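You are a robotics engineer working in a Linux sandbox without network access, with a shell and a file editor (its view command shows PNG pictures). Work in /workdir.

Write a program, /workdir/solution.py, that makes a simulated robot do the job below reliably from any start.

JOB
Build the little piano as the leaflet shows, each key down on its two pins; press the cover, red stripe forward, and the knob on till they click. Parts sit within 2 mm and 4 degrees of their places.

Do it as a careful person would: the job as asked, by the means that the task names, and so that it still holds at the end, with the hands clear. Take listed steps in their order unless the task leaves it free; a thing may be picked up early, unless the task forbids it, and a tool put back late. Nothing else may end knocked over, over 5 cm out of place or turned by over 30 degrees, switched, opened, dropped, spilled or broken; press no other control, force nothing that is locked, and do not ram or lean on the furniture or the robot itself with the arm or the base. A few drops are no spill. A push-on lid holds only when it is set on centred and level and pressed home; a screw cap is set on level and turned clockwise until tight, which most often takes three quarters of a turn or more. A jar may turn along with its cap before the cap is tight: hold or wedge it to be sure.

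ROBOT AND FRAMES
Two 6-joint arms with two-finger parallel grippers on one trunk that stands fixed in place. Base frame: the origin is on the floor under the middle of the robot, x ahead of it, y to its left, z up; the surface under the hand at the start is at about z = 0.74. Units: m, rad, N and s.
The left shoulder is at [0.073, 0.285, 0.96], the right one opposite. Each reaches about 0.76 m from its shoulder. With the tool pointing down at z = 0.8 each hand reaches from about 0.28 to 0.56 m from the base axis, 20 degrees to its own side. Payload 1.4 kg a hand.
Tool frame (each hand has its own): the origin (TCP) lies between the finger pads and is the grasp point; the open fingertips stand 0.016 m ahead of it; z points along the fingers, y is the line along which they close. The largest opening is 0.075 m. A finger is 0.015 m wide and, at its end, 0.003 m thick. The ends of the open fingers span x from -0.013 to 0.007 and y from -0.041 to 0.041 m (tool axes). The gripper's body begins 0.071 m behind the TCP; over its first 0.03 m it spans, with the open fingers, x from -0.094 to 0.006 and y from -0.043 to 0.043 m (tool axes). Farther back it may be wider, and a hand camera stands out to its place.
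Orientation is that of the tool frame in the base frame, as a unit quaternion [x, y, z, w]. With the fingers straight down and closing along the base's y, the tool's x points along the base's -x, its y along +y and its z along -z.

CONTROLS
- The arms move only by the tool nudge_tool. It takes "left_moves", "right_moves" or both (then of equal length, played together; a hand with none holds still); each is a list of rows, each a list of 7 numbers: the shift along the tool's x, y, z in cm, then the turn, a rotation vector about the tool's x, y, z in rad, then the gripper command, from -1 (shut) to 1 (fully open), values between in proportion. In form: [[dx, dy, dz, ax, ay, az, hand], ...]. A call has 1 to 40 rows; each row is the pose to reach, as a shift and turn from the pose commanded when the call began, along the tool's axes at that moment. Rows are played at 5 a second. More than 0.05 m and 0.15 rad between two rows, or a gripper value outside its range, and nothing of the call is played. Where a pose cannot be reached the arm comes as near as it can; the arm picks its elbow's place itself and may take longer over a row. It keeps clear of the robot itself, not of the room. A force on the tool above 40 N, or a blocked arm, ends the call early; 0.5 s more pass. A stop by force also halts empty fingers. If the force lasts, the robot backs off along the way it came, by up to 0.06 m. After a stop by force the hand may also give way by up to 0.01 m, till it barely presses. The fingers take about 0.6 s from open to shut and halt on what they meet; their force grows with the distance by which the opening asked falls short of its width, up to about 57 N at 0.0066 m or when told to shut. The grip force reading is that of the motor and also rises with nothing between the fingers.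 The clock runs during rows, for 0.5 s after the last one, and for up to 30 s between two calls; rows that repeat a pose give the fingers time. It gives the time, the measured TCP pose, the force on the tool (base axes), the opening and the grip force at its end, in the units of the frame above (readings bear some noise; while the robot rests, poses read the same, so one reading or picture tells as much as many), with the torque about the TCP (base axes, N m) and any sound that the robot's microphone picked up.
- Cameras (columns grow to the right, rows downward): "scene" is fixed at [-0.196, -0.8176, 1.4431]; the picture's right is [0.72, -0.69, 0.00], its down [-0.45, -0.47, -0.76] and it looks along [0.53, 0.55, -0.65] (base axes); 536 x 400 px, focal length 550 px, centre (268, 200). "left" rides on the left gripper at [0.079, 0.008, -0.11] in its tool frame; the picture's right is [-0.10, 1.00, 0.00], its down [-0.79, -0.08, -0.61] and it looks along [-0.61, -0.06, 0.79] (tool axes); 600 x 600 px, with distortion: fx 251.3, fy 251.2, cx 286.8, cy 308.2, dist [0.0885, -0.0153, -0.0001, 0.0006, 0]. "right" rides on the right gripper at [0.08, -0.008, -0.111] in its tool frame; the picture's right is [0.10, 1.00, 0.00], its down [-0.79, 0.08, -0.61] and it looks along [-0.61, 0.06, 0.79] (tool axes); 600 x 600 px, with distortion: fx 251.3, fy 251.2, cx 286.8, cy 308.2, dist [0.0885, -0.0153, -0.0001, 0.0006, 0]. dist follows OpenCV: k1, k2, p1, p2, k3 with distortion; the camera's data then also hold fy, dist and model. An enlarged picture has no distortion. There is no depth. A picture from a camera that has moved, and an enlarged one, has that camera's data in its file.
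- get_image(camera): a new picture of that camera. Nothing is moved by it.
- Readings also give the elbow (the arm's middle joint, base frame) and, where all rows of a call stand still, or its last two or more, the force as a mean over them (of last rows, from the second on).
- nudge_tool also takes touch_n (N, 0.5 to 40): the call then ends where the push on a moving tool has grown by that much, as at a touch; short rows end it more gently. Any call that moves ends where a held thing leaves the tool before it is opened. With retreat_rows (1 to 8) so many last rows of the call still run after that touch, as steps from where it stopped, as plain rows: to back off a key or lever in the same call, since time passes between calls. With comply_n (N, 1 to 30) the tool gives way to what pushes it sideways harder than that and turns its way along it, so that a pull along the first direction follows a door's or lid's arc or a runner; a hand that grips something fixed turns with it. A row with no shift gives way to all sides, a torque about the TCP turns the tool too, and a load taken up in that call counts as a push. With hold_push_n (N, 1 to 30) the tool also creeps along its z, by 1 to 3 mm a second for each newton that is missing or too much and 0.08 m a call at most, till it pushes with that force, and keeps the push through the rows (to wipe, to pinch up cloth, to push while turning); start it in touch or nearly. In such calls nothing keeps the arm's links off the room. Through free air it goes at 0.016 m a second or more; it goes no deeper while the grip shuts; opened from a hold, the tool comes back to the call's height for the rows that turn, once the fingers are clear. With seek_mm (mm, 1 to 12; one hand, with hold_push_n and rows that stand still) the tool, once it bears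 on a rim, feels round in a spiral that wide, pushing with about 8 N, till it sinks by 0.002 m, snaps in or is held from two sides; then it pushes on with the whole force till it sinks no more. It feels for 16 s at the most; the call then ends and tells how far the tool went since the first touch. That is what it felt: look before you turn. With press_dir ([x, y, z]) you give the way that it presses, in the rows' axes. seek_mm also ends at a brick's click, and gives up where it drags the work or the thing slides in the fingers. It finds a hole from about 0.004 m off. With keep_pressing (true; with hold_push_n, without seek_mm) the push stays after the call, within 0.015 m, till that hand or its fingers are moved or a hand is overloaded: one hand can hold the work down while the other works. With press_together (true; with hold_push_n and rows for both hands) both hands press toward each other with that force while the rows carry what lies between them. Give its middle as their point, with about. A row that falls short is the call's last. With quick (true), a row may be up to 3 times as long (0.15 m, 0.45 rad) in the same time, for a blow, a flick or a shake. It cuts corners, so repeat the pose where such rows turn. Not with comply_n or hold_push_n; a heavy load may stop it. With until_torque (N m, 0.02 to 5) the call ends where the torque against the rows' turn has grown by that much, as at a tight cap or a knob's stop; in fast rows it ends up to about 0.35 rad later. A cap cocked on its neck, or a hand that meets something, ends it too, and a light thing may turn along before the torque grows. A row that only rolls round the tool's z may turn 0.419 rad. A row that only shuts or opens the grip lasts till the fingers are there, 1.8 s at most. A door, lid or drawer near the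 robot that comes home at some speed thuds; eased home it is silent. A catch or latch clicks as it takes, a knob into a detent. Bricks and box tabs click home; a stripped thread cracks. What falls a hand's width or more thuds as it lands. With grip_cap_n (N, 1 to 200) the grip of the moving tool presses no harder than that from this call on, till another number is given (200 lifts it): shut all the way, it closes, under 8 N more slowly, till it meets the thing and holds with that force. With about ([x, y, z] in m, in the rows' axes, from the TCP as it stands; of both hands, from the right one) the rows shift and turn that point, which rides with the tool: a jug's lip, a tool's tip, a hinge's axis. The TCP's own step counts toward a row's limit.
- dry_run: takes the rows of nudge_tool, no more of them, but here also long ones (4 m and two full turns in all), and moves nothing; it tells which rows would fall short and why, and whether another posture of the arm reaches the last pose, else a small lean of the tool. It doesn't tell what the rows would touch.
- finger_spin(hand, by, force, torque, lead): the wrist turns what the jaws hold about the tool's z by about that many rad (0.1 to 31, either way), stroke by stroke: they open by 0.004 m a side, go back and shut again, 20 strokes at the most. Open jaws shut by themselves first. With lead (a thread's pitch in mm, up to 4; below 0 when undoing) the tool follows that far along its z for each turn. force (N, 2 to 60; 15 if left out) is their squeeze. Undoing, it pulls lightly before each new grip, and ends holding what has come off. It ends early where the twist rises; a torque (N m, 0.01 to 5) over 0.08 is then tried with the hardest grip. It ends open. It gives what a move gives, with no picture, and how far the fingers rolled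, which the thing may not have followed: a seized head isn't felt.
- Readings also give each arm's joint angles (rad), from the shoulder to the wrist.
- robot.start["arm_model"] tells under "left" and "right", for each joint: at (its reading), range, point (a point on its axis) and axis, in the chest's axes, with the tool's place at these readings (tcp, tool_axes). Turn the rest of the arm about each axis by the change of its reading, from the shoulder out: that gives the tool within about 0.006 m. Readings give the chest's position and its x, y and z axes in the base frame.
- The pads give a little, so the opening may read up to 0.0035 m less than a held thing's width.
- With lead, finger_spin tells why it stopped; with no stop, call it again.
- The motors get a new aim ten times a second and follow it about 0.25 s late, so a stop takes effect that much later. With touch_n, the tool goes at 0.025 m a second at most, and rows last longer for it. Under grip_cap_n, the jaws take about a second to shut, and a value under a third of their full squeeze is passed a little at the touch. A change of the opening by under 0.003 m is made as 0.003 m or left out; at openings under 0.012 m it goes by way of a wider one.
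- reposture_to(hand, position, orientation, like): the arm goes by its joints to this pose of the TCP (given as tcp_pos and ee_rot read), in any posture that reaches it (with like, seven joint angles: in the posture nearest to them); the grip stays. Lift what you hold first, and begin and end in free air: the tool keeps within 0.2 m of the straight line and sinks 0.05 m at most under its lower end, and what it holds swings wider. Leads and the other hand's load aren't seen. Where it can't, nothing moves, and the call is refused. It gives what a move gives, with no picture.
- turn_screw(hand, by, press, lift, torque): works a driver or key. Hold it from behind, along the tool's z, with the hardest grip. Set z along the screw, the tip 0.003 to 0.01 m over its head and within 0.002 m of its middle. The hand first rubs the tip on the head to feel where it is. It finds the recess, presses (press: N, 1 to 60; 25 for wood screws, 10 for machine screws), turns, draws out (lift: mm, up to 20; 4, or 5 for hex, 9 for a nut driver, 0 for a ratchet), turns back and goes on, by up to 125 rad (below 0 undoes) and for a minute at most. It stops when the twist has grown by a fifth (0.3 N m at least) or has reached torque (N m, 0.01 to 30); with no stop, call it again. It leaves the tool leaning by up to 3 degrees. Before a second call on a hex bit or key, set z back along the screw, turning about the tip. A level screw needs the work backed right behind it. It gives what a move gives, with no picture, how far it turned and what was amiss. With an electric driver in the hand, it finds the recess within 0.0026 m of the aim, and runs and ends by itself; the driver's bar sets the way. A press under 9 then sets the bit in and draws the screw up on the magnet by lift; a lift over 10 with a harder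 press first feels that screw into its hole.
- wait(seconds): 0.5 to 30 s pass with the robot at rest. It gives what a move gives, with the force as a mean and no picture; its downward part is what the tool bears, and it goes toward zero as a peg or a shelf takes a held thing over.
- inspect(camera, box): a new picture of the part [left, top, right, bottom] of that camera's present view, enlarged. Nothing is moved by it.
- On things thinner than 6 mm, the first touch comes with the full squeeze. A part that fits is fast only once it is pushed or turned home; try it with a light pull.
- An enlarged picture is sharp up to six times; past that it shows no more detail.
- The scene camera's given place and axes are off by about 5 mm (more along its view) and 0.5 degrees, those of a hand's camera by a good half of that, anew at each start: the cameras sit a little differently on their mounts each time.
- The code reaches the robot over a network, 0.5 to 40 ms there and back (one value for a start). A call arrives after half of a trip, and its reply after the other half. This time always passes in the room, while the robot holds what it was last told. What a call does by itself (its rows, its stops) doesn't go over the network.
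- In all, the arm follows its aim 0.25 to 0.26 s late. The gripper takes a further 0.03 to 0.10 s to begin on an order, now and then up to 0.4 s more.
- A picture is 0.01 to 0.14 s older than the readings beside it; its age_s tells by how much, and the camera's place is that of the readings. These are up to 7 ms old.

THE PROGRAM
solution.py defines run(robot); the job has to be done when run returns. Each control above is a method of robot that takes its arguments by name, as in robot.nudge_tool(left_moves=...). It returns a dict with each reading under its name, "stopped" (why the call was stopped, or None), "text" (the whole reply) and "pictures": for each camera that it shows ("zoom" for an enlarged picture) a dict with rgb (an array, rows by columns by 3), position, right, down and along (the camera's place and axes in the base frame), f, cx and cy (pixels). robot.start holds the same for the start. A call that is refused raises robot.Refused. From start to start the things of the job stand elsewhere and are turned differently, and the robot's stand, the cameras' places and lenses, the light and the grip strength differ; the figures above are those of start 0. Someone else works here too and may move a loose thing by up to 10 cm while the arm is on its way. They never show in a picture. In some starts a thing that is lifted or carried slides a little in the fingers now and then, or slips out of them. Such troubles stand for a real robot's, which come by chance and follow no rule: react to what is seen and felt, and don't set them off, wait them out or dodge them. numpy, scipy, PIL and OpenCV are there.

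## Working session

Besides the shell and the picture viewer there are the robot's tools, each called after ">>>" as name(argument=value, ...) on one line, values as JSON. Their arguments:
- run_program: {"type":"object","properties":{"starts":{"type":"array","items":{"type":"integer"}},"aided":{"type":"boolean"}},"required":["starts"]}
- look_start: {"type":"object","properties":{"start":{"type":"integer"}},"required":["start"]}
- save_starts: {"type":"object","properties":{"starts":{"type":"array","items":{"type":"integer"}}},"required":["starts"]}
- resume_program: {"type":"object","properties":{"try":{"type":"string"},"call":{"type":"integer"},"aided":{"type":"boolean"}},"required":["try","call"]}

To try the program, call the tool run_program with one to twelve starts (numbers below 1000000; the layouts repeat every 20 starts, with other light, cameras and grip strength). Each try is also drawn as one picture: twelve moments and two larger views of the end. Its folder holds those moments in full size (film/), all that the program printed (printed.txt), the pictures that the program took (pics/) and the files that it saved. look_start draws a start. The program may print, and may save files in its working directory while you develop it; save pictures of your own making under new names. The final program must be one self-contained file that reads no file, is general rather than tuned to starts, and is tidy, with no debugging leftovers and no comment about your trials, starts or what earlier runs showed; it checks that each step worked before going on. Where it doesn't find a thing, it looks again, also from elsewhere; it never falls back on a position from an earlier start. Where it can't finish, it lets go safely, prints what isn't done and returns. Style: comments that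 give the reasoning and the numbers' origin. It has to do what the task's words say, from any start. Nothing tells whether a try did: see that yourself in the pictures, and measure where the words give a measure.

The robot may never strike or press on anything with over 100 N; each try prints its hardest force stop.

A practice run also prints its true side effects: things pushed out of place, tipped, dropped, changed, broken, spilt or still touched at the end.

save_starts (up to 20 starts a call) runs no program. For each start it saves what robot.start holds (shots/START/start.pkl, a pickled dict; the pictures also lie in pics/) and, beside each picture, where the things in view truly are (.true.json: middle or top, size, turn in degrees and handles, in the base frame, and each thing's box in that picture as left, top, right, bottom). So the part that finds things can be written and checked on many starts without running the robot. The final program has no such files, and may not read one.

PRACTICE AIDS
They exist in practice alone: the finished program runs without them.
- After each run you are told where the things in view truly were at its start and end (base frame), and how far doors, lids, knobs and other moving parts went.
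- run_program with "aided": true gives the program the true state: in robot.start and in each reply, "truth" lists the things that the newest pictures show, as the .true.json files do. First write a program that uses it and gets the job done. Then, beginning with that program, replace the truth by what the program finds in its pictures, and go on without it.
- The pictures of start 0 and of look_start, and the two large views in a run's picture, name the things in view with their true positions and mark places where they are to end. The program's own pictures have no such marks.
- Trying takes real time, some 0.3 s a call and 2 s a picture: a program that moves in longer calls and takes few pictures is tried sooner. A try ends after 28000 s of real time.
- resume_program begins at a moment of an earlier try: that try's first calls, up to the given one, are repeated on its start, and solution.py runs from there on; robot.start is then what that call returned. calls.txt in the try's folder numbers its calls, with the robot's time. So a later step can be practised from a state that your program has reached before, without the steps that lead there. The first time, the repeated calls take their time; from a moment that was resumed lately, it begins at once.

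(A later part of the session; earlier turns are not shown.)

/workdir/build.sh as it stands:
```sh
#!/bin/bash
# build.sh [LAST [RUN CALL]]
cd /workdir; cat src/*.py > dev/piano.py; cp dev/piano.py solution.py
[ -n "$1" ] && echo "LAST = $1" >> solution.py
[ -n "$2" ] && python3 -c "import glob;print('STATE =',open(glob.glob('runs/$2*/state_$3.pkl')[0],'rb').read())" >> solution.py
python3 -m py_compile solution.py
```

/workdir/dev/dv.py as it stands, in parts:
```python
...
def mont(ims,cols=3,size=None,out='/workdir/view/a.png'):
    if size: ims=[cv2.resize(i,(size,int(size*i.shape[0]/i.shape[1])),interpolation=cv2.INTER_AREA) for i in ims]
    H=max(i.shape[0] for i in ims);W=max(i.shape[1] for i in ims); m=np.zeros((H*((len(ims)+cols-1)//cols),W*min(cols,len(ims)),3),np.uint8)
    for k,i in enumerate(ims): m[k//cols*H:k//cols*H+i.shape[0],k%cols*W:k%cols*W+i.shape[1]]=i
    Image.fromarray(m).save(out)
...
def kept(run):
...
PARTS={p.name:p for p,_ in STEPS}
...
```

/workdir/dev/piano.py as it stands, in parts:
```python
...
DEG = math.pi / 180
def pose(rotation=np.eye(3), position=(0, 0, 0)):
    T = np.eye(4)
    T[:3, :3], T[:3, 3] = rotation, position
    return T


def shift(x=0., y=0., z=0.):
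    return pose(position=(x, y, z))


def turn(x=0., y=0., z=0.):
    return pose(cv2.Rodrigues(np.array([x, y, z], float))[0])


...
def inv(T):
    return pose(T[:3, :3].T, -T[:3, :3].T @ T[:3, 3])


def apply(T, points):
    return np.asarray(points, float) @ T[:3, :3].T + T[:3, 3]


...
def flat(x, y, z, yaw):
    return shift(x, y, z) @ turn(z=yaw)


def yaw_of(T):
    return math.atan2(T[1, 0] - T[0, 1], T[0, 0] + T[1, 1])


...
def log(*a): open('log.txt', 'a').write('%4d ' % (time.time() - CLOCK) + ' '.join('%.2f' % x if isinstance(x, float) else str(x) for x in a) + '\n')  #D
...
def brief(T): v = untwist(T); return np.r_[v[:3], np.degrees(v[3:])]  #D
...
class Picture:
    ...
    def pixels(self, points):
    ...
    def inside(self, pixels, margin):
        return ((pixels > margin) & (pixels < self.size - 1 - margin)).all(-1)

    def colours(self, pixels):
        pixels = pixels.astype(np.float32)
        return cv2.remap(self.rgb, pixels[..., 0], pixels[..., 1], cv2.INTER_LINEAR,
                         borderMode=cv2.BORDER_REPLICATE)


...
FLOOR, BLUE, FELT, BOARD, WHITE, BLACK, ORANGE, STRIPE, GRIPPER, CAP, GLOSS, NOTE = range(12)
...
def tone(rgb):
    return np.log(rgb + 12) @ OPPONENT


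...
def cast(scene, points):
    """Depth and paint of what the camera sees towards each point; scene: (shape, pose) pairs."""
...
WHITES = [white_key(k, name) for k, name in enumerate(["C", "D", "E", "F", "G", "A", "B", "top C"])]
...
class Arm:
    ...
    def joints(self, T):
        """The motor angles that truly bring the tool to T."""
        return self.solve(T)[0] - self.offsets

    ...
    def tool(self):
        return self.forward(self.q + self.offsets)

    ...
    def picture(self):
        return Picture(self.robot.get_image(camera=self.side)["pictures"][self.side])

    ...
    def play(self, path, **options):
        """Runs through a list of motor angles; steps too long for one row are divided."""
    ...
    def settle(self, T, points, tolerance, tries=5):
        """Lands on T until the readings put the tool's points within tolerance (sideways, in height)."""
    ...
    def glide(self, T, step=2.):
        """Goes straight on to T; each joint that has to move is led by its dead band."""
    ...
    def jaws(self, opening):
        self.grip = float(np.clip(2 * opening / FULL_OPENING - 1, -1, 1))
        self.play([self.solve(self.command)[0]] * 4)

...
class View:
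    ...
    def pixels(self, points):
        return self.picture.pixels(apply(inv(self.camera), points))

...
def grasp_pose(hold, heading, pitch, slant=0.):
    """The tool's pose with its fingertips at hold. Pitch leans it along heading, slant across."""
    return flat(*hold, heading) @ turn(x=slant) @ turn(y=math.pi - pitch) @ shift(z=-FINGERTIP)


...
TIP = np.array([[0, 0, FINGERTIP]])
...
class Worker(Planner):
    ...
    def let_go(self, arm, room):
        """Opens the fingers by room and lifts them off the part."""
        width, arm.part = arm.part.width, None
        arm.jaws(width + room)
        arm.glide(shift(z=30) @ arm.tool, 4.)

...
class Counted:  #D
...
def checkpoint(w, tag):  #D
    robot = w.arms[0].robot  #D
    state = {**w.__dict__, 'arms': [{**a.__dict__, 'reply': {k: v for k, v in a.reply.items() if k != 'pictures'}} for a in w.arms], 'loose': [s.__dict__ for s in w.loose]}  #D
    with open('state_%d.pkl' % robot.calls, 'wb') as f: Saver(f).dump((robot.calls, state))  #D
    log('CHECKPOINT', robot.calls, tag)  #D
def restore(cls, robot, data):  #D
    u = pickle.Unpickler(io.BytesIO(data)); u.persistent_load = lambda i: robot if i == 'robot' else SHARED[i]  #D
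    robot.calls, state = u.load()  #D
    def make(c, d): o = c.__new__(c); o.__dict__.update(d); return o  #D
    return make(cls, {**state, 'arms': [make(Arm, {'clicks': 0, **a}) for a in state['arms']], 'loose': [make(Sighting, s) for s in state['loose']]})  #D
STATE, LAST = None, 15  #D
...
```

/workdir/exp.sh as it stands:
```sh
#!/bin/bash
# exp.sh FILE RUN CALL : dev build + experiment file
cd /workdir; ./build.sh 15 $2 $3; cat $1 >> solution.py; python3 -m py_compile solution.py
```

```bash
cd /workdir; python3 -c "
import json,glob
print(open(sorted(glob.glob('shots/6/pics/*left.true.json'))[0]).read()[:1500])"
cat > dev/xh.py <<'E'

def tell(arm, tag):
    r = arm.robot.get_image(camera=arm.side)
    s = arm.robot.get_image(camera='scene')
    out = {}
    for t in list(r.get('truth', [])) + list(s.get('truth', [])):
        if 'green' in t['name'] or t['name'].startswith(KEYNAME):
            out[t['name'][:5]] = np.r_[np.array(t['centre']) * 1e3, np.array(t['foot_top_z']) * 1e3, t['yaw']]
    print(tag, *['%s %s' % kv for kv in sorted(out.items())], 'z %.1f' % arm.tool[2, 3], np.array(arm.reply[arm.side + '_wrist_force']))
E
cat > dev/x2.py <<'E'
KEYNAME = 'f note'
def run(robot):
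    robot = Counted(robot)
    w = restore(Worker, robot, STATE)
    arm = w.arms[0]
    tell(arm, 'start')
    K = arm.tool @ inv(arm.grasp)
    arm.glide(shift(z=10) @ arm.tool, 3.)
    tell(arm, 'lift')
    for a in (0.1, 0.2, 0.3):
        path = [arm.joints(shift(z=12) @ K @ turn(y=s * a) @ arm.grasp) for s in (1, 1, -1, -1, 1, 1, -1, -1, 0, 0)]
        arm.play(path)
        tell(arm, 'roll %g' % a)
E
cat dev/xh.py dev/x2.py > dev/x.py; ./exp.sh dev/x.py 032_start26 214
```

```text
{"time_s": 0.0, "things": [{"name": "key bed", "centre": [0.335, 0.064, 0.765], "size": [0.248, 0.183, 0.05], "yaw": -84.0, "tilt": 0, "foot_top_z": [0.74, 0.79], "box": [-35, 77, 253, 294]}, {"name": "c note key", "centre": [0.274, 0.35, 0.752], "size": [0.022, 0.165, 0.016], "yaw": -4.0, "tilt": 0, "foot_top_z": [0.744, 0.76], "box": [301, 117, 476, 154]}, {"name": "sharp key", "centre": [0.385, -0.138, 0.758], "size": [0.012, 0.116, 0.028], "yaw": 73.0, "tilt": 0, "foot_top_z": [0.744, 0.771], "box": [-29, 203, 21, 290]}, {"name": "d note key", "centre": [0.482, 0.34, 0.752], "size": [0.022, 0.165, 0.016], "yaw": -2.0, "tilt": 0, "foot_top_z": [0.744, 0.76], "box": [295, 287, 402, 305]}, {"name": "sharp key", "centre": [0.362, -0.194, 0.758], "size": [0.012, 0.116, 0.028], "yaw": -91.0, "tilt": 0, "foot_top_z": [0.744, 0.771], "box": [-28, 265, -22, 275]}, {"name": "e note key", "centre": [0.222, 0.352, 0.752], "size": [0.023, 0.165, 0.016], "yaw": -2.0, "tilt": 0, "foot_top_z": [0.744, 0.76], "box": [304, 39, 507, 86]}, {"name": "f note key", "centre": [0.394, 0.427, 0.753], "size": [0.022, 0.165, 0.016], "yaw": -3.0, "tilt": 0, "foot_top_z": [0.745, 0.761], "box": [356, 230, 494, 255]}, {"name": "sharp key", "centre": [0.381, -0.245, 0.758], "size": [0.012, 0.116, 0.028], "yaw": -92.0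, "tilt": 0, "foot_top_z": [0.744, 0.771]}, {"name": "g note key", "centre": [0.326, 0.347, 0.752], "size": [0.022, 0.165, 0.016], "yaw": -3.0, "tilt": 0, "foot_top_z": [0.744, 0.76], "box":
```

>>> resume_program(try="032_start26", call=214, aided=true)

```text
start 26: the program ran to its end; ended at 298 s after 15 calls; force stops 1, the hardest at 40 N; side effects: kbd key f is still touched; picture: runs/033_start26/film.png
truly, at the start (base frame, m): key bed middle [0.335, 0.064, 0.765], turned -84.0 degrees; c note key middle [0.274, 0.35, 0.752], turned -4.0 degrees; sharp key middle [0.385, -0.138, 0.758], turned 73.0 degrees; d note key middle [0.482, 0.34, 0.752], turned -2.0 degrees; sharp key middle [0.362, -0.194, 0.758], turned -91.0 degrees; e note key middle [0.222, 0.352, 0.752], turned -2.0 degrees; f note key middle [0.394, 0.427, 0.753], turned -3.0 degrees; sharp key middle [0.381, -0.245, 0.758], turned -92.0 degrees; g note key middle [0.326, 0.347, 0.752], turned -3.0 degrees; sharp key middle [0.362, -0.286, 0.758], turned -92.0 degrees; a note key middle [0.43, 0.342, 0.752], turned -4.0 degrees; sharp key middle [0.362, -0.332, 0.758], turned -89.0 degrees; b note key middle [0.215, -0.22, 0.752], turned 179.0 degrees; top c note key middle [0.271, -0.272, 0.752], turned 180.0 degrees; key cover middle [0.475, -0.24, 0.754], turned -90.0 degrees; volume knob middle [0.474, 0.45, 0.753], turned 73.0 degrees
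truly, at the end (base frame, m): key bed middle [0.335, 0.064, 0.765], turned -84.0 degrees; sharp key middle [0.385, -0.138, 0.758], turned 73.0 degrees; sharp key middle [0.362, -0.194, 0.758], turned -91.0 degrees; e note key middle [0.327, 0.082, 0.767], turned -83.0 degrees; f note key middle [0.41, 0.433, 0.753], turned -4.0 degrees; sharp key middle [0.381, -0.245, 0.758], turned -92.0 degrees; g note key middle [0.34, 0.355, 0.752], turned -4.0 degrees; sharp key middle [0.362, -0.286, 0.758], turned -92.0 degrees; a note key middle [0.443, 0.348, 0.752], turned -5.0 degrees; sharp key middle [0.362, -0.332, 0.758], turned -89.0 degrees; b note key middle [0.215, -0.22, 0.752], turned 179.0 degrees; top c note key middle [0.271, -0.272, 0.752], turned 180.0 degrees; key cover middle [0.475, -0.24, 0.754], turned -90.0 degrees; volume knob middle [0.49, 0.455, 0.753], turned 72.0 degrees; green key tray middle [0.367, 0.375, 0.746], turned -94.0 degrees; beige key tray middle [0.348, -0.24, 0.746], turned -90.0 degrees
start f not [394. 427. 753. 745. 761.  -3.] green [353. 368. 746. 740. 752. -93.] z 768.1 [-0.8  1.4  3.2]
lift f not [394. 427. 757. 748. 765.  -3.] green [353. 368. 748. 740. 756. -93.] z 772.6 [-0.3  0.4 -5.6]
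roll 0.1 f not [391. 432. 761. 751. 770.  -2.] green [351. 372. 751. 740. 761. -92.] z 777.5 [-2.2 -2.4 -3.6]
roll 0.2 f not [397. 432. 760. 751. 769.  -3.] green [355. 373. 750. 740. 760. -93.] z 778.4 [-1.  -1.1 -2.3]
roll 0.3 f not [410. 433. 753. 744. 763.  -4.] green [367. 375. 746. 740. 752. -94.] z 773.6 [ 0.2 -0.7 -2.2]
```

```bash
cd /workdir; ls runs/033_start26/pics | tail -24; cat runs/033_start26/log.txt | cut -c1-400; cd dev; python3 - <<'E'
from dv import *
fs=sorted(glob.glob('../runs/033_start26/pics/*left.png'))[-5:]
mont([np.array(Image.open(f).convert('RGB'))[100:480,80:520] for f in fs],3)
E
```

```text
251_left.json
251_left.png
252_scene.json
252_scene.png
254_left.json
254_left.png
255_scene.json
255_scene.png
257_left.json
257_left.png
258_scene.json
258_scene.png
260_left.json
260_left.png
261_scene.json
261_scene.png
264_left.json
264_left.png
265_scene.json
265_scene.png
  18 PLAY left stopped in row 7 (left hand): the force on the tool passed its limit at 40 N (the readings are from after the stop); the commanded pose is now the measured one None 11.10 ['t: 296.9', "left joints allow a turn about the tool's z of: [3.142, -0.873]", 'stops so far: 1, the hardest at 40 N', 'stopped in row 7 (left hand): the force on the tool passed its limit at 40 N (the readings ar
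```

View /workdir/view/a.png

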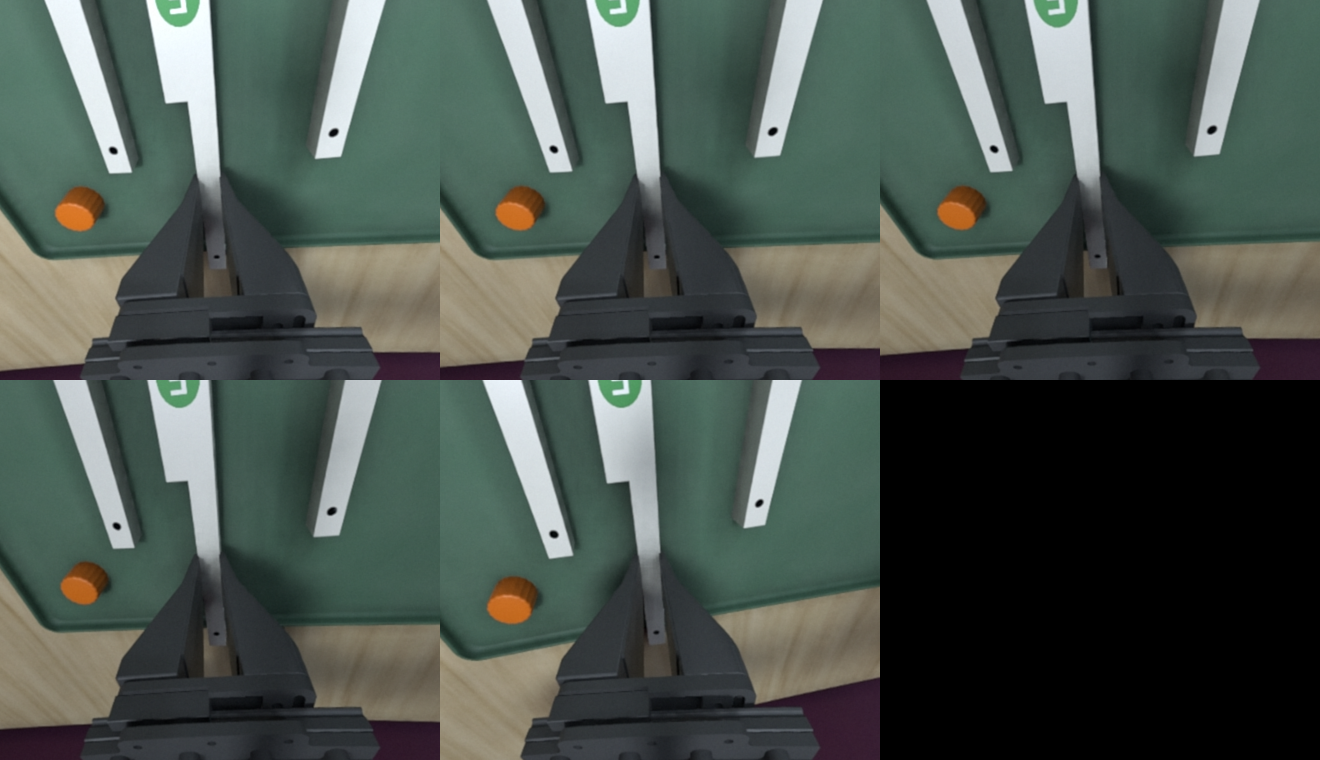

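```bash
cd /workdir; cat > dev/x2.py <<'E'
KEYNAME = 'f note'
def run(robot):
    robot = Counted(robot)
    w = restore(Worker, robot, STATE)
    arm = w.arms[0]
    part = arm.part
    K = arm.tool @ inv(arm.grasp)
    w.let_go(arm, 10)
    def at(z, roll=0.):
        return K @ grasp_pose((0, 62, z), 90 * DEG, 0, roll)
    arm.settle(at(24), TIP, (1.5, 3), 3)
    for side in (1, -1, 1):
        arm.jaws(part.width + 8)
        arm.glide(at(2), 3.)
        print('tip', apply(inv(K) @ arm.tool, TIP))
        arm.jaws(0)
        T = arm.tool
        F = K @ shift(side * 9, 62, 7)
        path = [arm.joints(shift(z=-5) @ F @ turn(y=side * a) @ inv(F) @ T) for a in np.linspace(0, 0.5, 16)]
        arm.play(path + path[-1:])
        tell(arm, 'rolled')
        T = arm.tool
        F = pose(K[:3, :3], apply(T, TIP)[0])
        path = [arm.joints(F @ turn(y=-side * a) @ inv(F) @ T) for a in np.linspace(0, 0.5, 16)]
        arm.play(path + path[-1:])
        tell(arm, 'back')
    arm.glide(shift(z=15) @ arm.tool, 3.)
    tell(arm, 'lift')
E
cat dev/xh.py dev/x2.py > dev/x.py; ./exp.sh dev/x.py 032_start26 214
```

```text
(no output)
```

>>> resume_program(try="032_start26", call=214, aided=true)

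```text
start 26: the program ran to its end; ended at 341 s after 35 calls; force stops 0; side effects: kbd key f is still touched; picture: runs/034_start26/film.png
truly, at the start (base frame, m): key bed middle [0.335, 0.064, 0.765], turned -84.0 degrees; c note key middle [0.274, 0.35, 0.752], turned -4.0 degrees; sharp key middle [0.385, -0.138, 0.758], turned 73.0 degrees; d note key middle [0.482, 0.34, 0.752], turned -2.0 degrees; sharp key middle [0.362, -0.194, 0.758], turned -91.0 degrees; e note key middle [0.222, 0.352, 0.752], turned -2.0 degrees; f note key middle [0.394, 0.427, 0.753], turned -3.0 degrees; sharp key middle [0.381, -0.245, 0.758], turned -92.0 degrees; g note key middle [0.326, 0.347, 0.752], turned -3.0 degrees; sharp key middle [0.362, -0.286, 0.758], turned -92.0 degrees; a note key middle [0.43, 0.342, 0.752], turned -4.0 degrees; sharp key middle [0.362, -0.332, 0.758], turned -89.0 degrees; b note key middle [0.215, -0.22, 0.752], turned 179.0 degrees; top c note key middle [0.271, -0.272, 0.752], turned 180.0 degrees; key cover middle [0.475, -0.24, 0.754], turned -90.0 degrees; volume knob middle [0.474, 0.45, 0.753], turned 73.0 degrees
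truly, at the end (base frame, m): key bed middle [0.335, 0.064, 0.765], turned -84.0 degrees; sharp key middle [0.385, -0.138, 0.758], turned 73.0 degrees; sharp key middle [0.362, -0.194, 0.758], turned -91.0 degrees; e note key middle [0.327, 0.082, 0.767], turned -83.0 degrees; f note key middle [0.419, 0.451, 0.761], turned -7.0 degrees; sharp key middle [0.381, -0.245, 0.758], turned -92.0 degrees; g note key middle [0.347, 0.375, 0.755], turned -7.0 degrees; sharp key middle [0.362, -0.286, 0.758], turned -92.0 degrees; a note key middle [0.449, 0.363, 0.755], turned -8.0 degrees; sharp key middle [0.362, -0.332, 0.758], turned -89.0 degrees; b note key middle [0.215, -0.22, 0.752], turned 179.0 degrees; top c note key middle [0.271, -0.272, 0.752], turned 180.0 degrees; key cover middle [0.475, -0.24, 0.754], turned -90.0 degrees; volume knob middle [0.5, 0.468, 0.759], turned 69.0 degrees; green key tray middle [0.374, 0.395, 0.75], turned -97.0 degrees; beige key tray middle [0.348, -0.24, 0.746], turned -90.0 degrees
tip [[-1.6 62.2  8.5]]
rolled f not [414. 436. 753. 743. 763.  -6.] green [368. 380. 746. 740. 752. -96.] z 767.7 [-4.6 -1.3  3.8]
back f not [413. 436. 753. 745. 762.  -6.] green [368. 380. 746. 740. 752. -96.] z 769.4 [2.4 1.8 2.4]
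tip [[15.5 66.   7.7]]
rolled f not [400. 438. 756. 744. 768.  -7.] green [364. 379. 746. 740. 752. -94.] z 764.0 [ 1.2  1.7 -0.4]
back f not [412. 445. 760. 750. 770.  -7.] green [367. 388. 752. 740. 764. -97.] z 771.8 [-1.7 -0.5 -1.3]
tip [[12.2 71.6  9.3]]
rolled f not [422. 451. 753. 744. 763.  -7.] green [375. 395. 746. 740. 752. -97.] z 765.1 [-2.5  0.3  4.6]
back f not [420. 451. 754. 745. 763.  -7.] green [375. 395. 746. 740. 752. -97.] z 767.4 [1.9 2.1 3.8]
lift f not [419. 451. 761. 752. 771.  -7.] green [374. 395. 750. 740. 759. -97.] z 775.2 [ 0.3  0.8 -4.8]
```

```bash
cd /workdir; cat > dev/last.py <<'E'
from dv import *
d=sorted(glob.glob('/workdir/runs/*'))[-1]; n=int(sys.argv[1])
print(d); print(''.join(l[:200]+'\n' for l in open(d+'/log.txt').read().split('\n') if 'PLAY' in l) if glob.glob(d+'/log.txt') else '')
fs=sorted(glob.glob(d+'/pics/*left.png'))[-n:]
mont([np.array(Image.open(f).convert('RGB'))[60:440,100:500] for f in fs],4)
E
cd dev; python3 last.py 7
```

```text
/workdir/runs/034_start26
```

View /workdir/view/a.png

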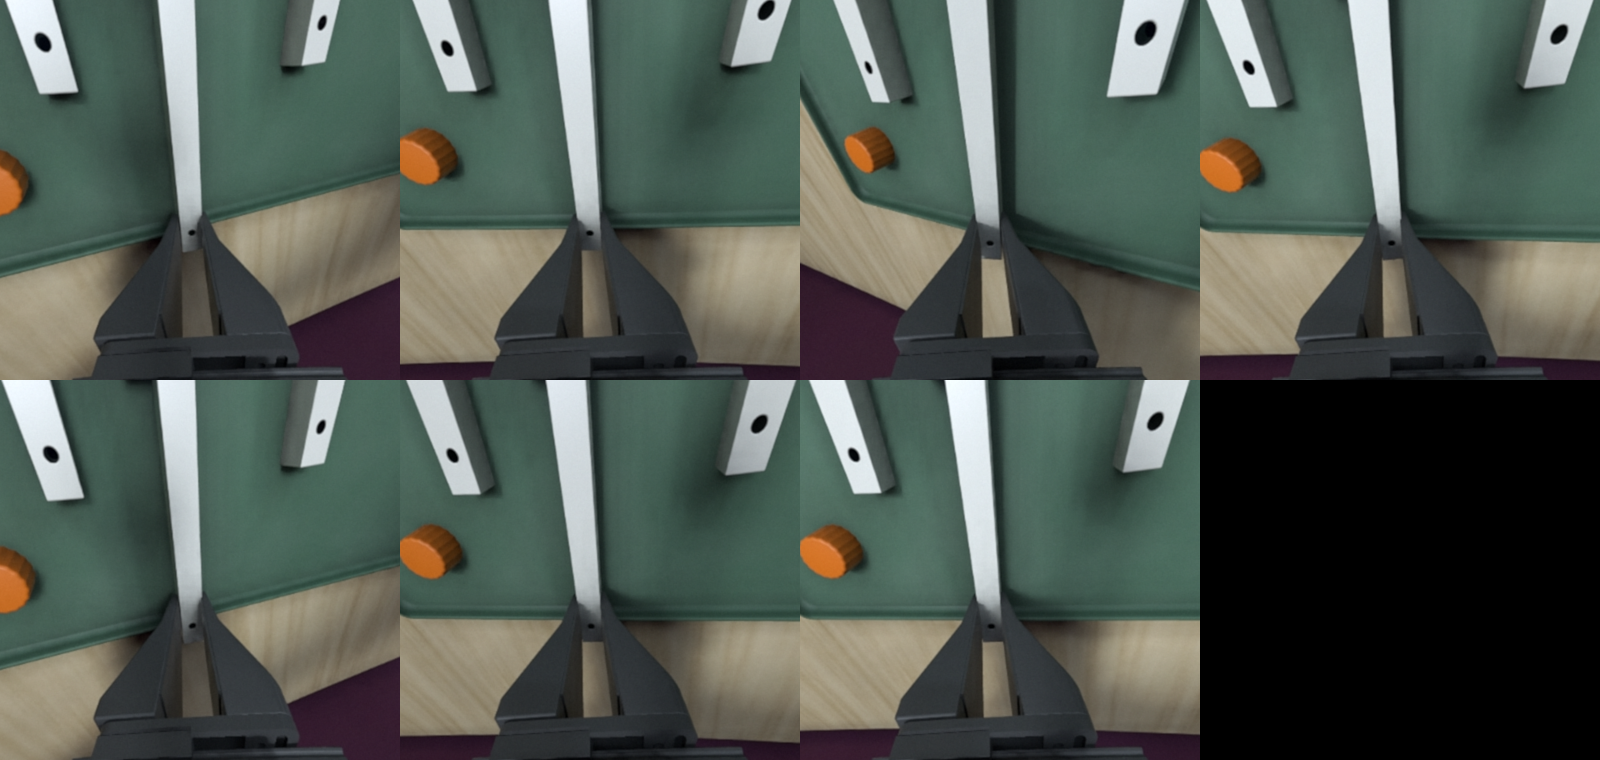

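```bash
cd /workdir; cat > dev/x2.py <<'E'
KEYNAME = 'f note'
def run(robot):
    robot = Counted(robot)
    w = restore(Worker, robot, STATE)
    arm = w.arms[0]
    part = arm.part
    K = arm.tool @ inv(arm.grasp)
    w.let_go(arm, 10)
    def at(z, roll=0.):
        return K @ grasp_pose((0, 63, z), 90 * DEG, 0, roll)
    arm.settle(at(24), TIP, (1.5, 3), 3)
    side = -1
    arm.jaws(part.width + 8)
    arm.glide(at(0), 3.)
    print('tip', apply(inv(K) @ arm.tool, TIP))
    arm.jaws(0)
    checkpoint(w, 'rim'); print(robot.calls)
    T = arm.tool
    F = K @ shift(side * 9, 63, 7)
    for a in np.arange(1, 9) * 0.105:
        arm.glide(shift(z=-4) @ F @ turn(y=side * a) @ inv(F) @ T, 0.5)
        tell(arm, 'rolled %.2f %s %.1f' % (a, brief(inv(F) @ arm.tool @ inv(T) @ F), arm.width))
    arm.glide(shift(z=15) @ arm.tool, 3.)
    tell(arm, 'lift')
E
cat dev/xh.py dev/x2.py > dev/x.py; ./exp.sh dev/x.py 032_start26 214
```

```text
(no output)
```

>>> resume_program(try="032_start26", call=214, aided=true)

```text
start 26: the program ran to its end; ended at 330 s after 35 calls; force stops 0; side effects: kbd key f is still touched; picture: runs/035_start26/film.png
truly, at the start (base frame, m): key bed middle [0.335, 0.064, 0.765], turned -84.0 degrees; c note key middle [0.274, 0.35, 0.752], turned -4.0 degrees; sharp key middle [0.385, -0.138, 0.758], turned 73.0 degrees; d note key middle [0.482, 0.34, 0.752], turned -2.0 degrees; sharp key middle [0.362, -0.194, 0.758], turned -91.0 degrees; e note key middle [0.222, 0.352, 0.752], turned -2.0 degrees; f note key middle [0.394, 0.427, 0.753], turned -3.0 degrees; sharp key middle [0.381, -0.245, 0.758], turned -92.0 degrees; g note key middle [0.326, 0.347, 0.752], turned -3.0 degrees; sharp key middle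 [0.362, -0.286, 0.758], turned -92.0 degrees; a note key middle [0.43, 0.342, 0.752], turned -4.0 degrees; sharp key middle [0.362, -0.332, 0.758], turned -89.0 degrees; b note key middle [0.215, -0.22, 0.752], turned 179.0 degrees; top c note key middle [0.271, -0.272, 0.752], turned 180.0 degrees; key cover middle [0.475, -0.24, 0.754], turned -90.0 degrees; volume knob middle [0.474, 0.45, 0.753], turned 73.0 degrees
truly, at the end (base frame, m): key bed middle [0.335, 0.064, 0.765], turned -84.0 degrees; sharp key middle [0.385, -0.138, 0.758], turned 73.0 degrees; sharp key middle [0.362, -0.194, 0.758], turned -91.0 degrees; e note key middle [0.327, 0.082, 0.767], turned -83.0 degrees; f note key middle [0.386, 0.429, 0.771], turned -2.0 degrees; sharp key middle [0.381, -0.245, 0.758], turned -92.0 degrees; g note key middle [0.324, 0.347, 0.756], turned -2.0 degrees; sharp key middle [0.362, -0.286, 0.758], turned -92.0 degrees; a note key middle [0.428, 0.344, 0.756], turned -3.0 degrees; sharp key middle [0.362, -0.332, 0.758], turned -89.0 degrees; b note key middle [0.215, -0.22, 0.752], turned 179.0 degrees; top c note key middle [0.271, -0.272, 0.752], turned 180.0 degrees; key cover middle [0.475, -0.24, 0.754], turned -90.0 degrees; volume knob middle [0.47, 0.453, 0.761], turned 74.0 degrees; green key tray middle [0.35, 0.369, 0.751], turned -92.0 degrees; beige key tray middle [0.348, -0.24, 0.746], turned -90.0 degrees
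tip [[ 1.  63.   8.3]]
222
rolled 0.10 [-0.7  2.1  0.1  0.8 -5.4  0.2] 11.8 f not [394. 427. 753. 744. 762.  -3.] green [353. 368. 746. 740. 752. -93.] z 767.0 [ 2.4  1.1 -0.1]
rolled 0.21 [ -1.    2.6  -0.2   1.2 -11.2   0.2] 11.8 f not [394. 428. 754. 745. 764.  -3.] green [353. 368. 746. 740. 752. -93.] z 767.3 [3.3 1.  0.8]
rolled 0.32 [ -2.5   3.4   0.    1.3 -16.7   0.4] 11.9 f not [392. 429. 756. 745. 766.  -2.] green [352. 369. 746. 740. 752. -92.] z 767.9 [3.  1.2 2.2]
rolled 0.42 [ -2.8   4.2  -0.5   1.6 -22.8   0.5] 11.9 f not [391. 429. 757. 746. 768.  -2.] green [352. 369. 746. 740. 752. -92.] z 767.7 [2.5 1.7 2.1]
rolled 0.53 [ -2.3   3.5  -1.2   0.1 -29.1   0.7] 12.0 f not [391. 429. 759. 746. 773.  -2.] green [352. 369. 746. 740. 752. -92.] z 767.0 [-2.1  0.3  9.5]
rolled 0.63 [ -2.1   3.4  -1.2   0.7 -35.9  -0.2] 12.0 f not [388. 429. 759. 746. 772.  -4.] green [352. 369. 746. 740. 752. -92.] z 766.8 [-2.   0.1  8.5]
rolled 0.73 [ -1.6   2.9  -0.9  -0.  -41.8   1.8] 12.0 f not [393. 430. 762. 747. 778.   2.] green [352. 369. 746. 740. 752. -92.] z 766.7 [-1.5  1.   5. ]
rolled 0.84 [ -1.5   3.   -1.6   0.5 -47.9   0.5] 11.9 f not [390. 430. 762. 748. 776.   0.] green [352. 369. 746. 740. 752. -92.] z 765.3 [-2.9  1.   5. ]
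lift f not [386. 429. 771. 757. 785.  -2.] green [350. 369. 751. 740. 762. -92.] z 776.5 [ 1.   1.7 -3.6]
```

```bash
cd /workdir/dev; python3 last.py 8
```

```text
/workdir/runs/035_start26
```

View /workdir/view/a.png

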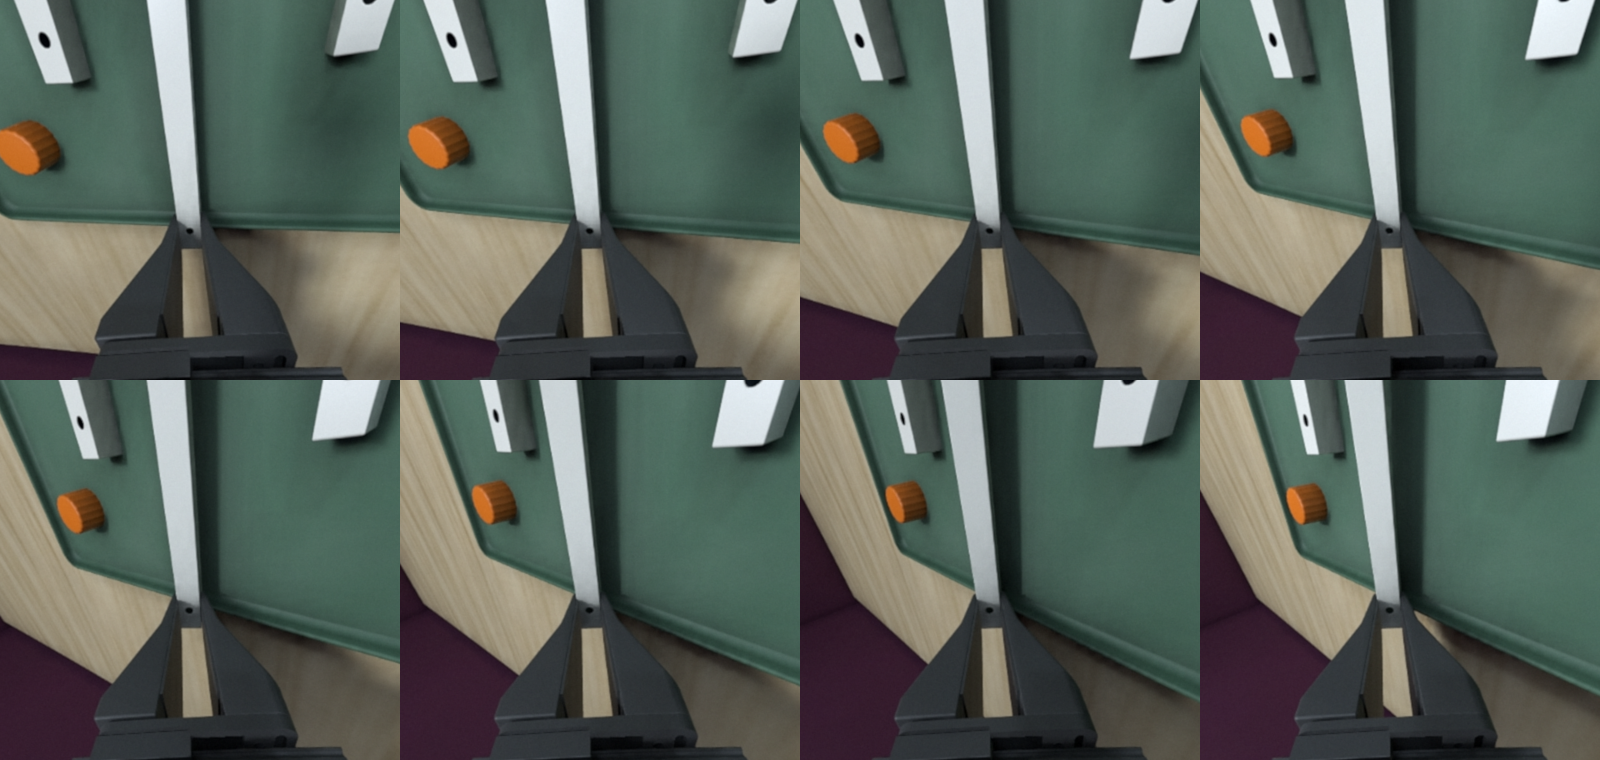

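```bash
cd /workdir; cat > dev/x2.py <<'E'
KEYNAME = 'f note'
def run(robot):
    robot = Counted(robot)
    w = restore(Worker, robot, STATE)
    arm = w.arms[0]
    part = WHITES[3]
    side = -1
    for n in range(4):
        T = arm.tool
        F = flat(*apply(T, TIP)[0], yaw_of(T @ turn(y=math.pi)) - 90 * DEG) @ shift(side * 9)
        def at(a, z): return shift(z=z) @ F @ turn(y=side * a) @ inv(F) @ T
        for a in (0.2, 0.4, 0.6):
            arm.glide(at(a, -4), 0.5)
        tell(arm, 'rolled %.2f %s %.1f' % (a, brief(inv(F) @ arm.tool @ inv(T) @ F), arm.width))
        for a in (0.6, 0.4, 0.2, 0):
            arm.glide(at(a, 6), 0.5)
        tell(arm, 'back %.2f %s %.1f' % (a, brief(inv(F) @ arm.tool @ inv(T) @ F), arm.width))
        arm.glide(at(0, 0), 2)
        arm.jaws(part.width + 8)
        arm.glide(at(0, -7), 2)
        arm.jaws(0)
        tell(arm, 'regrip %s %.1f' % (brief(inv(F) @ arm.tool @ inv(T) @ F), arm.width))
    arm.glide(shift(z=15) @ arm.tool, 3.)
    tell(arm, 'lift')
E
cat dev/xh.py dev/x2.py > dev/x.py; ./exp.sh dev/x.py 035_start26 222
```

```text
(no output)
```

>>> resume_program(try="035_start26", call=222, aided=true)

```text
start 26: the program ran to its end; ended at 429 s after 71 calls; force stops 0; side effects: kbd key f is still touched; picture: runs/036_start26/film.png
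truly, at the start (base frame, m): key bed middle [0.335, 0.064, 0.765], turned -84.0 degrees; c note key middle [0.274, 0.35, 0.752], turned -4.0 degrees; sharp key middle [0.385, -0.138, 0.758], turned 73.0 degrees; d note key middle [0.482, 0.34, 0.752], turned -2.0 degrees; sharp key middle [0.362, -0.194, 0.758], turned -91.0 degrees; e note key middle [0.222, 0.352, 0.752], turned -2.0 degrees; f note key middle [0.394, 0.427, 0.753], turned -3.0 degrees; sharp key middle [0.381, -0.245, 0.758], turned -92.0 degrees; g note key middle [0.326, 0.347, 0.752], turned -3.0 degrees; sharp key middle [0.362, -0.286, 0.758], turned -92.0 degrees; a note key middle [0.43, 0.342, 0.752], turned -4.0 degrees; sharp key middle [0.362, -0.332, 0.758], turned -89.0 degrees; b note key middle [0.215, -0.22, 0.752], turned 179.0 degrees; top c note key middle [0.271, -0.272, 0.752], turned 180.0 degrees; key cover middle [0.475, -0.24, 0.754], turned -90.0 degrees; volume knob middle [0.474, 0.45, 0.753], turned 73.0 degrees
truly, at the end (base frame, m): key bed middle [0.335, 0.064, 0.765], turned -84.0 degrees; sharp key middle [0.385, -0.138, 0.758], turned 73.0 degrees; sharp key middle [0.362, -0.194, 0.758], turned -91.0 degrees; e note key middle [0.327, 0.082, 0.767], turned -83.0 degrees; f note key middle [0.399, 0.436, 0.771], turned -2.0 degrees; sharp key middle [0.381, -0.245, 0.758], turned -92.0 degrees; g note key middle [0.327, 0.356, 0.752], turned -4.0 degrees; sharp key middle [0.362, -0.286, 0.758], turned -92.0 degrees; a note key middle [0.43, 0.349, 0.752], turned -5.0 degrees; sharp key middle [0.362, -0.332, 0.758], turned -89.0 degrees; b note key middle [0.215, -0.22, 0.752], turned 179.0 degrees; top c note key middle [0.271, -0.272, 0.752], turned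 180.0 degrees; key cover middle [0.475, -0.24, 0.754], turned -90.0 degrees; volume knob middle [0.476, 0.457, 0.753], turned 72.0 degrees; green key tray middle [0.354, 0.376, 0.746], turned -94.0 degrees; beige key tray middle [0.348, -0.24, 0.746], turned -90.0 degrees
rolled 0.60 [ -3.4   5.   -1.    1.3 -33.3   0.4] 12.9 f not [390. 430. 757. 745. 769.  -2.] green [351. 370. 746. 740. 752. -92.] z 767.6 [-0.2  0.9  5.5]
back 0.00 [-4.1  1.4  7.2  0.3  0.5  0.1] 11.6 f not [392. 430. 755. 747. 764.  -2.] green [351. 370. 746. 740. 752. -92.] z 773.3 [-3.2 -0.5  1.2]
regrip [-2.7 -0.3  0.1 -0.1  0.7 -0.1] 11.8 f not [392. 429. 755. 747. 764.  -2.] green [351. 369. 746. 740. 752. -92.] z 766.1 [-1.2  1.   7. ]
rolled 0.60 [ -6.2   6.5  -1.1   2.2 -32.1   0.4] 12.3 f not [383. 433. 760. 747. 773.  -2.] green [348. 372. 746. 740. 752. -91.] z 767.6 [-1.   0.7  3.4]
back 0.00 [ 1.9  1.   6.8  0.5 -0.3  0. ] 11.8 f not [396. 430. 758. 749. 768.  -1.] green [354. 376. 746. 740. 752. -94.] z 773.0 [-1.9 -1.4  0.7]
regrip [-0.1  0.2 -6.1 -0.1 -0.4  0.1] 11.9 f not [395. 430. 756. 744. 768.  -2.] green [354. 376. 746. 740. 752. -94.] z 760.1 [ 0.6 -1.3  2.3]
rolled 0.60 [ -0.4   1.   -0.6   0.6 -34.1  -0.2] 11.8 f not [385. 430. 763. 747. 779.  -2.] green [354. 376. 746. 740. 752. -94.] z 762.0 [ 2.4  0.8 -1.5]
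back 0.00 [-0.3  0.2  5.4  0.2 -0.1 -0.2] 11.8 f not [393. 432. 761. 749. 774.  -2.] green [354. 376. 746. 740. 752. -94.] z 765.5 [-2.3 -1.4  0.2]
regrip [ 3.1  0.7 -0.5 -0.2 -0.8  0.3] 11.9 f not [397. 433. 756. 744. 769.  -2.] green [354. 376. 746. 740. 752. -94.] z 759.8 [-0.2  0.4  5.6]
rolled 0.60 [  0.1   0.8  -0.3   0.6 -34.3  -0.3] 11.9 f not [388. 432. 763. 746. 779.  -2.] green [354. 376. 746. 740. 752. -94.] z 761.8 [ 0.9  0.  -0.9]
back 0.00 [-0.2 -0.3  5.3  0.1 -0.1 -0.2] 11.9 f not [395. 434. 761. 749. 774.  -2.] green [354. 376. 746. 740. 752. -94.] z 765.1 [-1.6 -1.   0.5]
regrip [ 3.8 -1.8  0.1 -0.1 -0.7 -0.2] 11.8 f not [399. 436. 756. 744. 769.  -2.] green [354. 376. 746. 740. 752. -94.] z 760.0 [-1.2  0.5  5.1]
lift f not [399. 436. 771. 759. 783.  -2.] green [354. 376. 746. 740. 752. -94.] z 775.6 [ 0.  -0.6 -1.9]
```

```bash
cd /workdir/dev; python3 last.py 12
```

```text
/workdir/runs/036_start26
```

View /workdir/view/a.png

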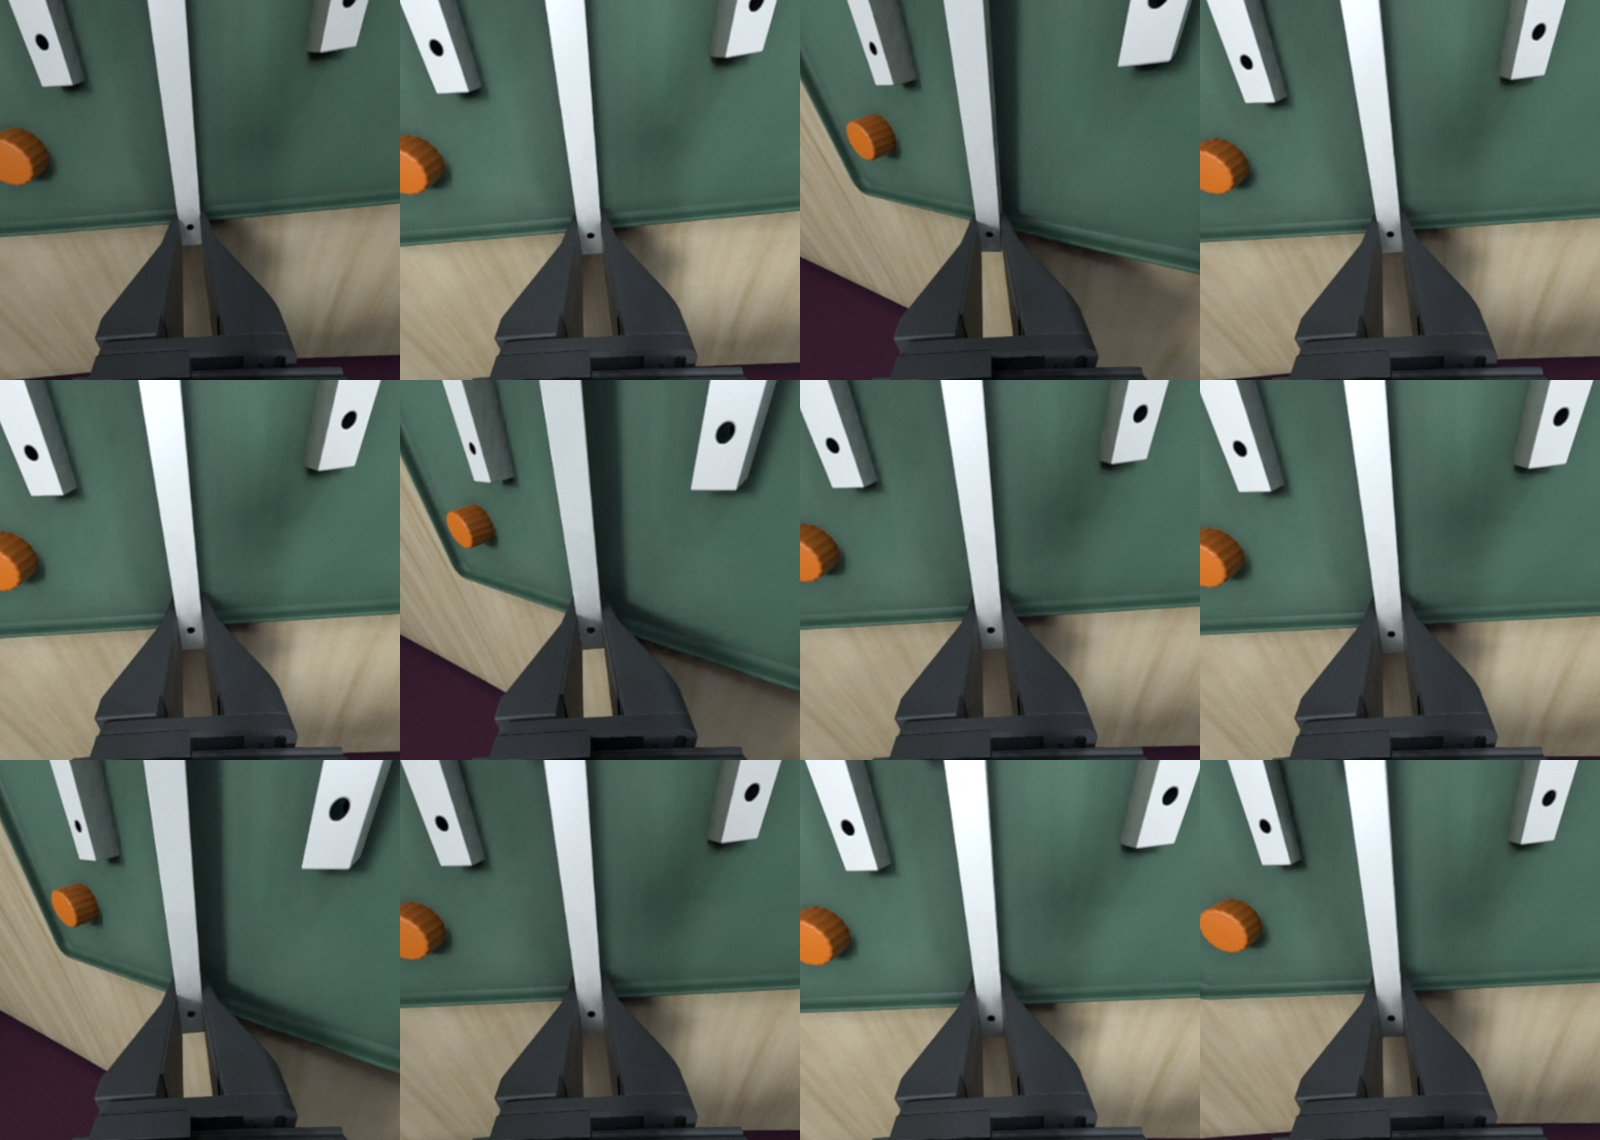

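```bash
cd /workdir/dev; cat > t41.py <<'E'
from dv import *
def rim(view, picture, part, T):
    x, y = np.meshgrid(np.arange(part.width / 2 + 2.5, 30), np.arange(52, 78, 0.5))
    steps = []
    for side in (-1, 1):
        points = apply(inv(view.camera) @ T, np.dstack([side * x, y, 7 + 0 * x]))
        look = tone(picture.colours(picture.pixels(points)))
        hidden = (cast(view.hand, points.reshape(-1, 3))[1] != 2 * FLOOR).reshape(x.shape) | ~picture.inside(picture.pixels(points), 1)
        hidden = cv2.dilate(hidden.astype(np.uint8), np.ones((9, 5))) > 0
        step = (look[6:] - look[:-6]) * ~hidden[3:-3, :, None]
        steps.append(step.sum(1) / ((~hidden[3:-3]).sum(1)[:, None] + 1))
    agree = np.max([(steps[0] * np.roll(steps[1], k, 0)).sum(1) for k in range(-4, 5)], axis=0)
    return math.sqrt(max(agree.max(), 0)), y[3 + agree.argmax(), 0]
out=[]
for run in sorted(glob.glob('/workdir/runs/0[23][0-9]_*/kept.pkl')):
    run=run.split('/')[-2]
    if run<'024': continue
    K=list(kept(run))
    for k,k2 in zip(K,K[1:]):
        if k[0]=='examine' and k2[0]=='closer' and k[3] not in('cover','knob'):
            out.append((*rim(k[1],k[2][0],PARTS[k[3]],k[5]),run,k[3],k))
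out.sort(key=lambda o:-o[0])
print(len(out))
for o in out[:14]: print('%.2f %.1f'%o[:2],o[2:4])
mont([(255*(o[4][2][0].rgb/255)**.7).astype(np.uint8) for o in out[:8]],4,380)
E
python3 t41.py
```

```text
bash:  5967 Killed                     python3 t41.py
```

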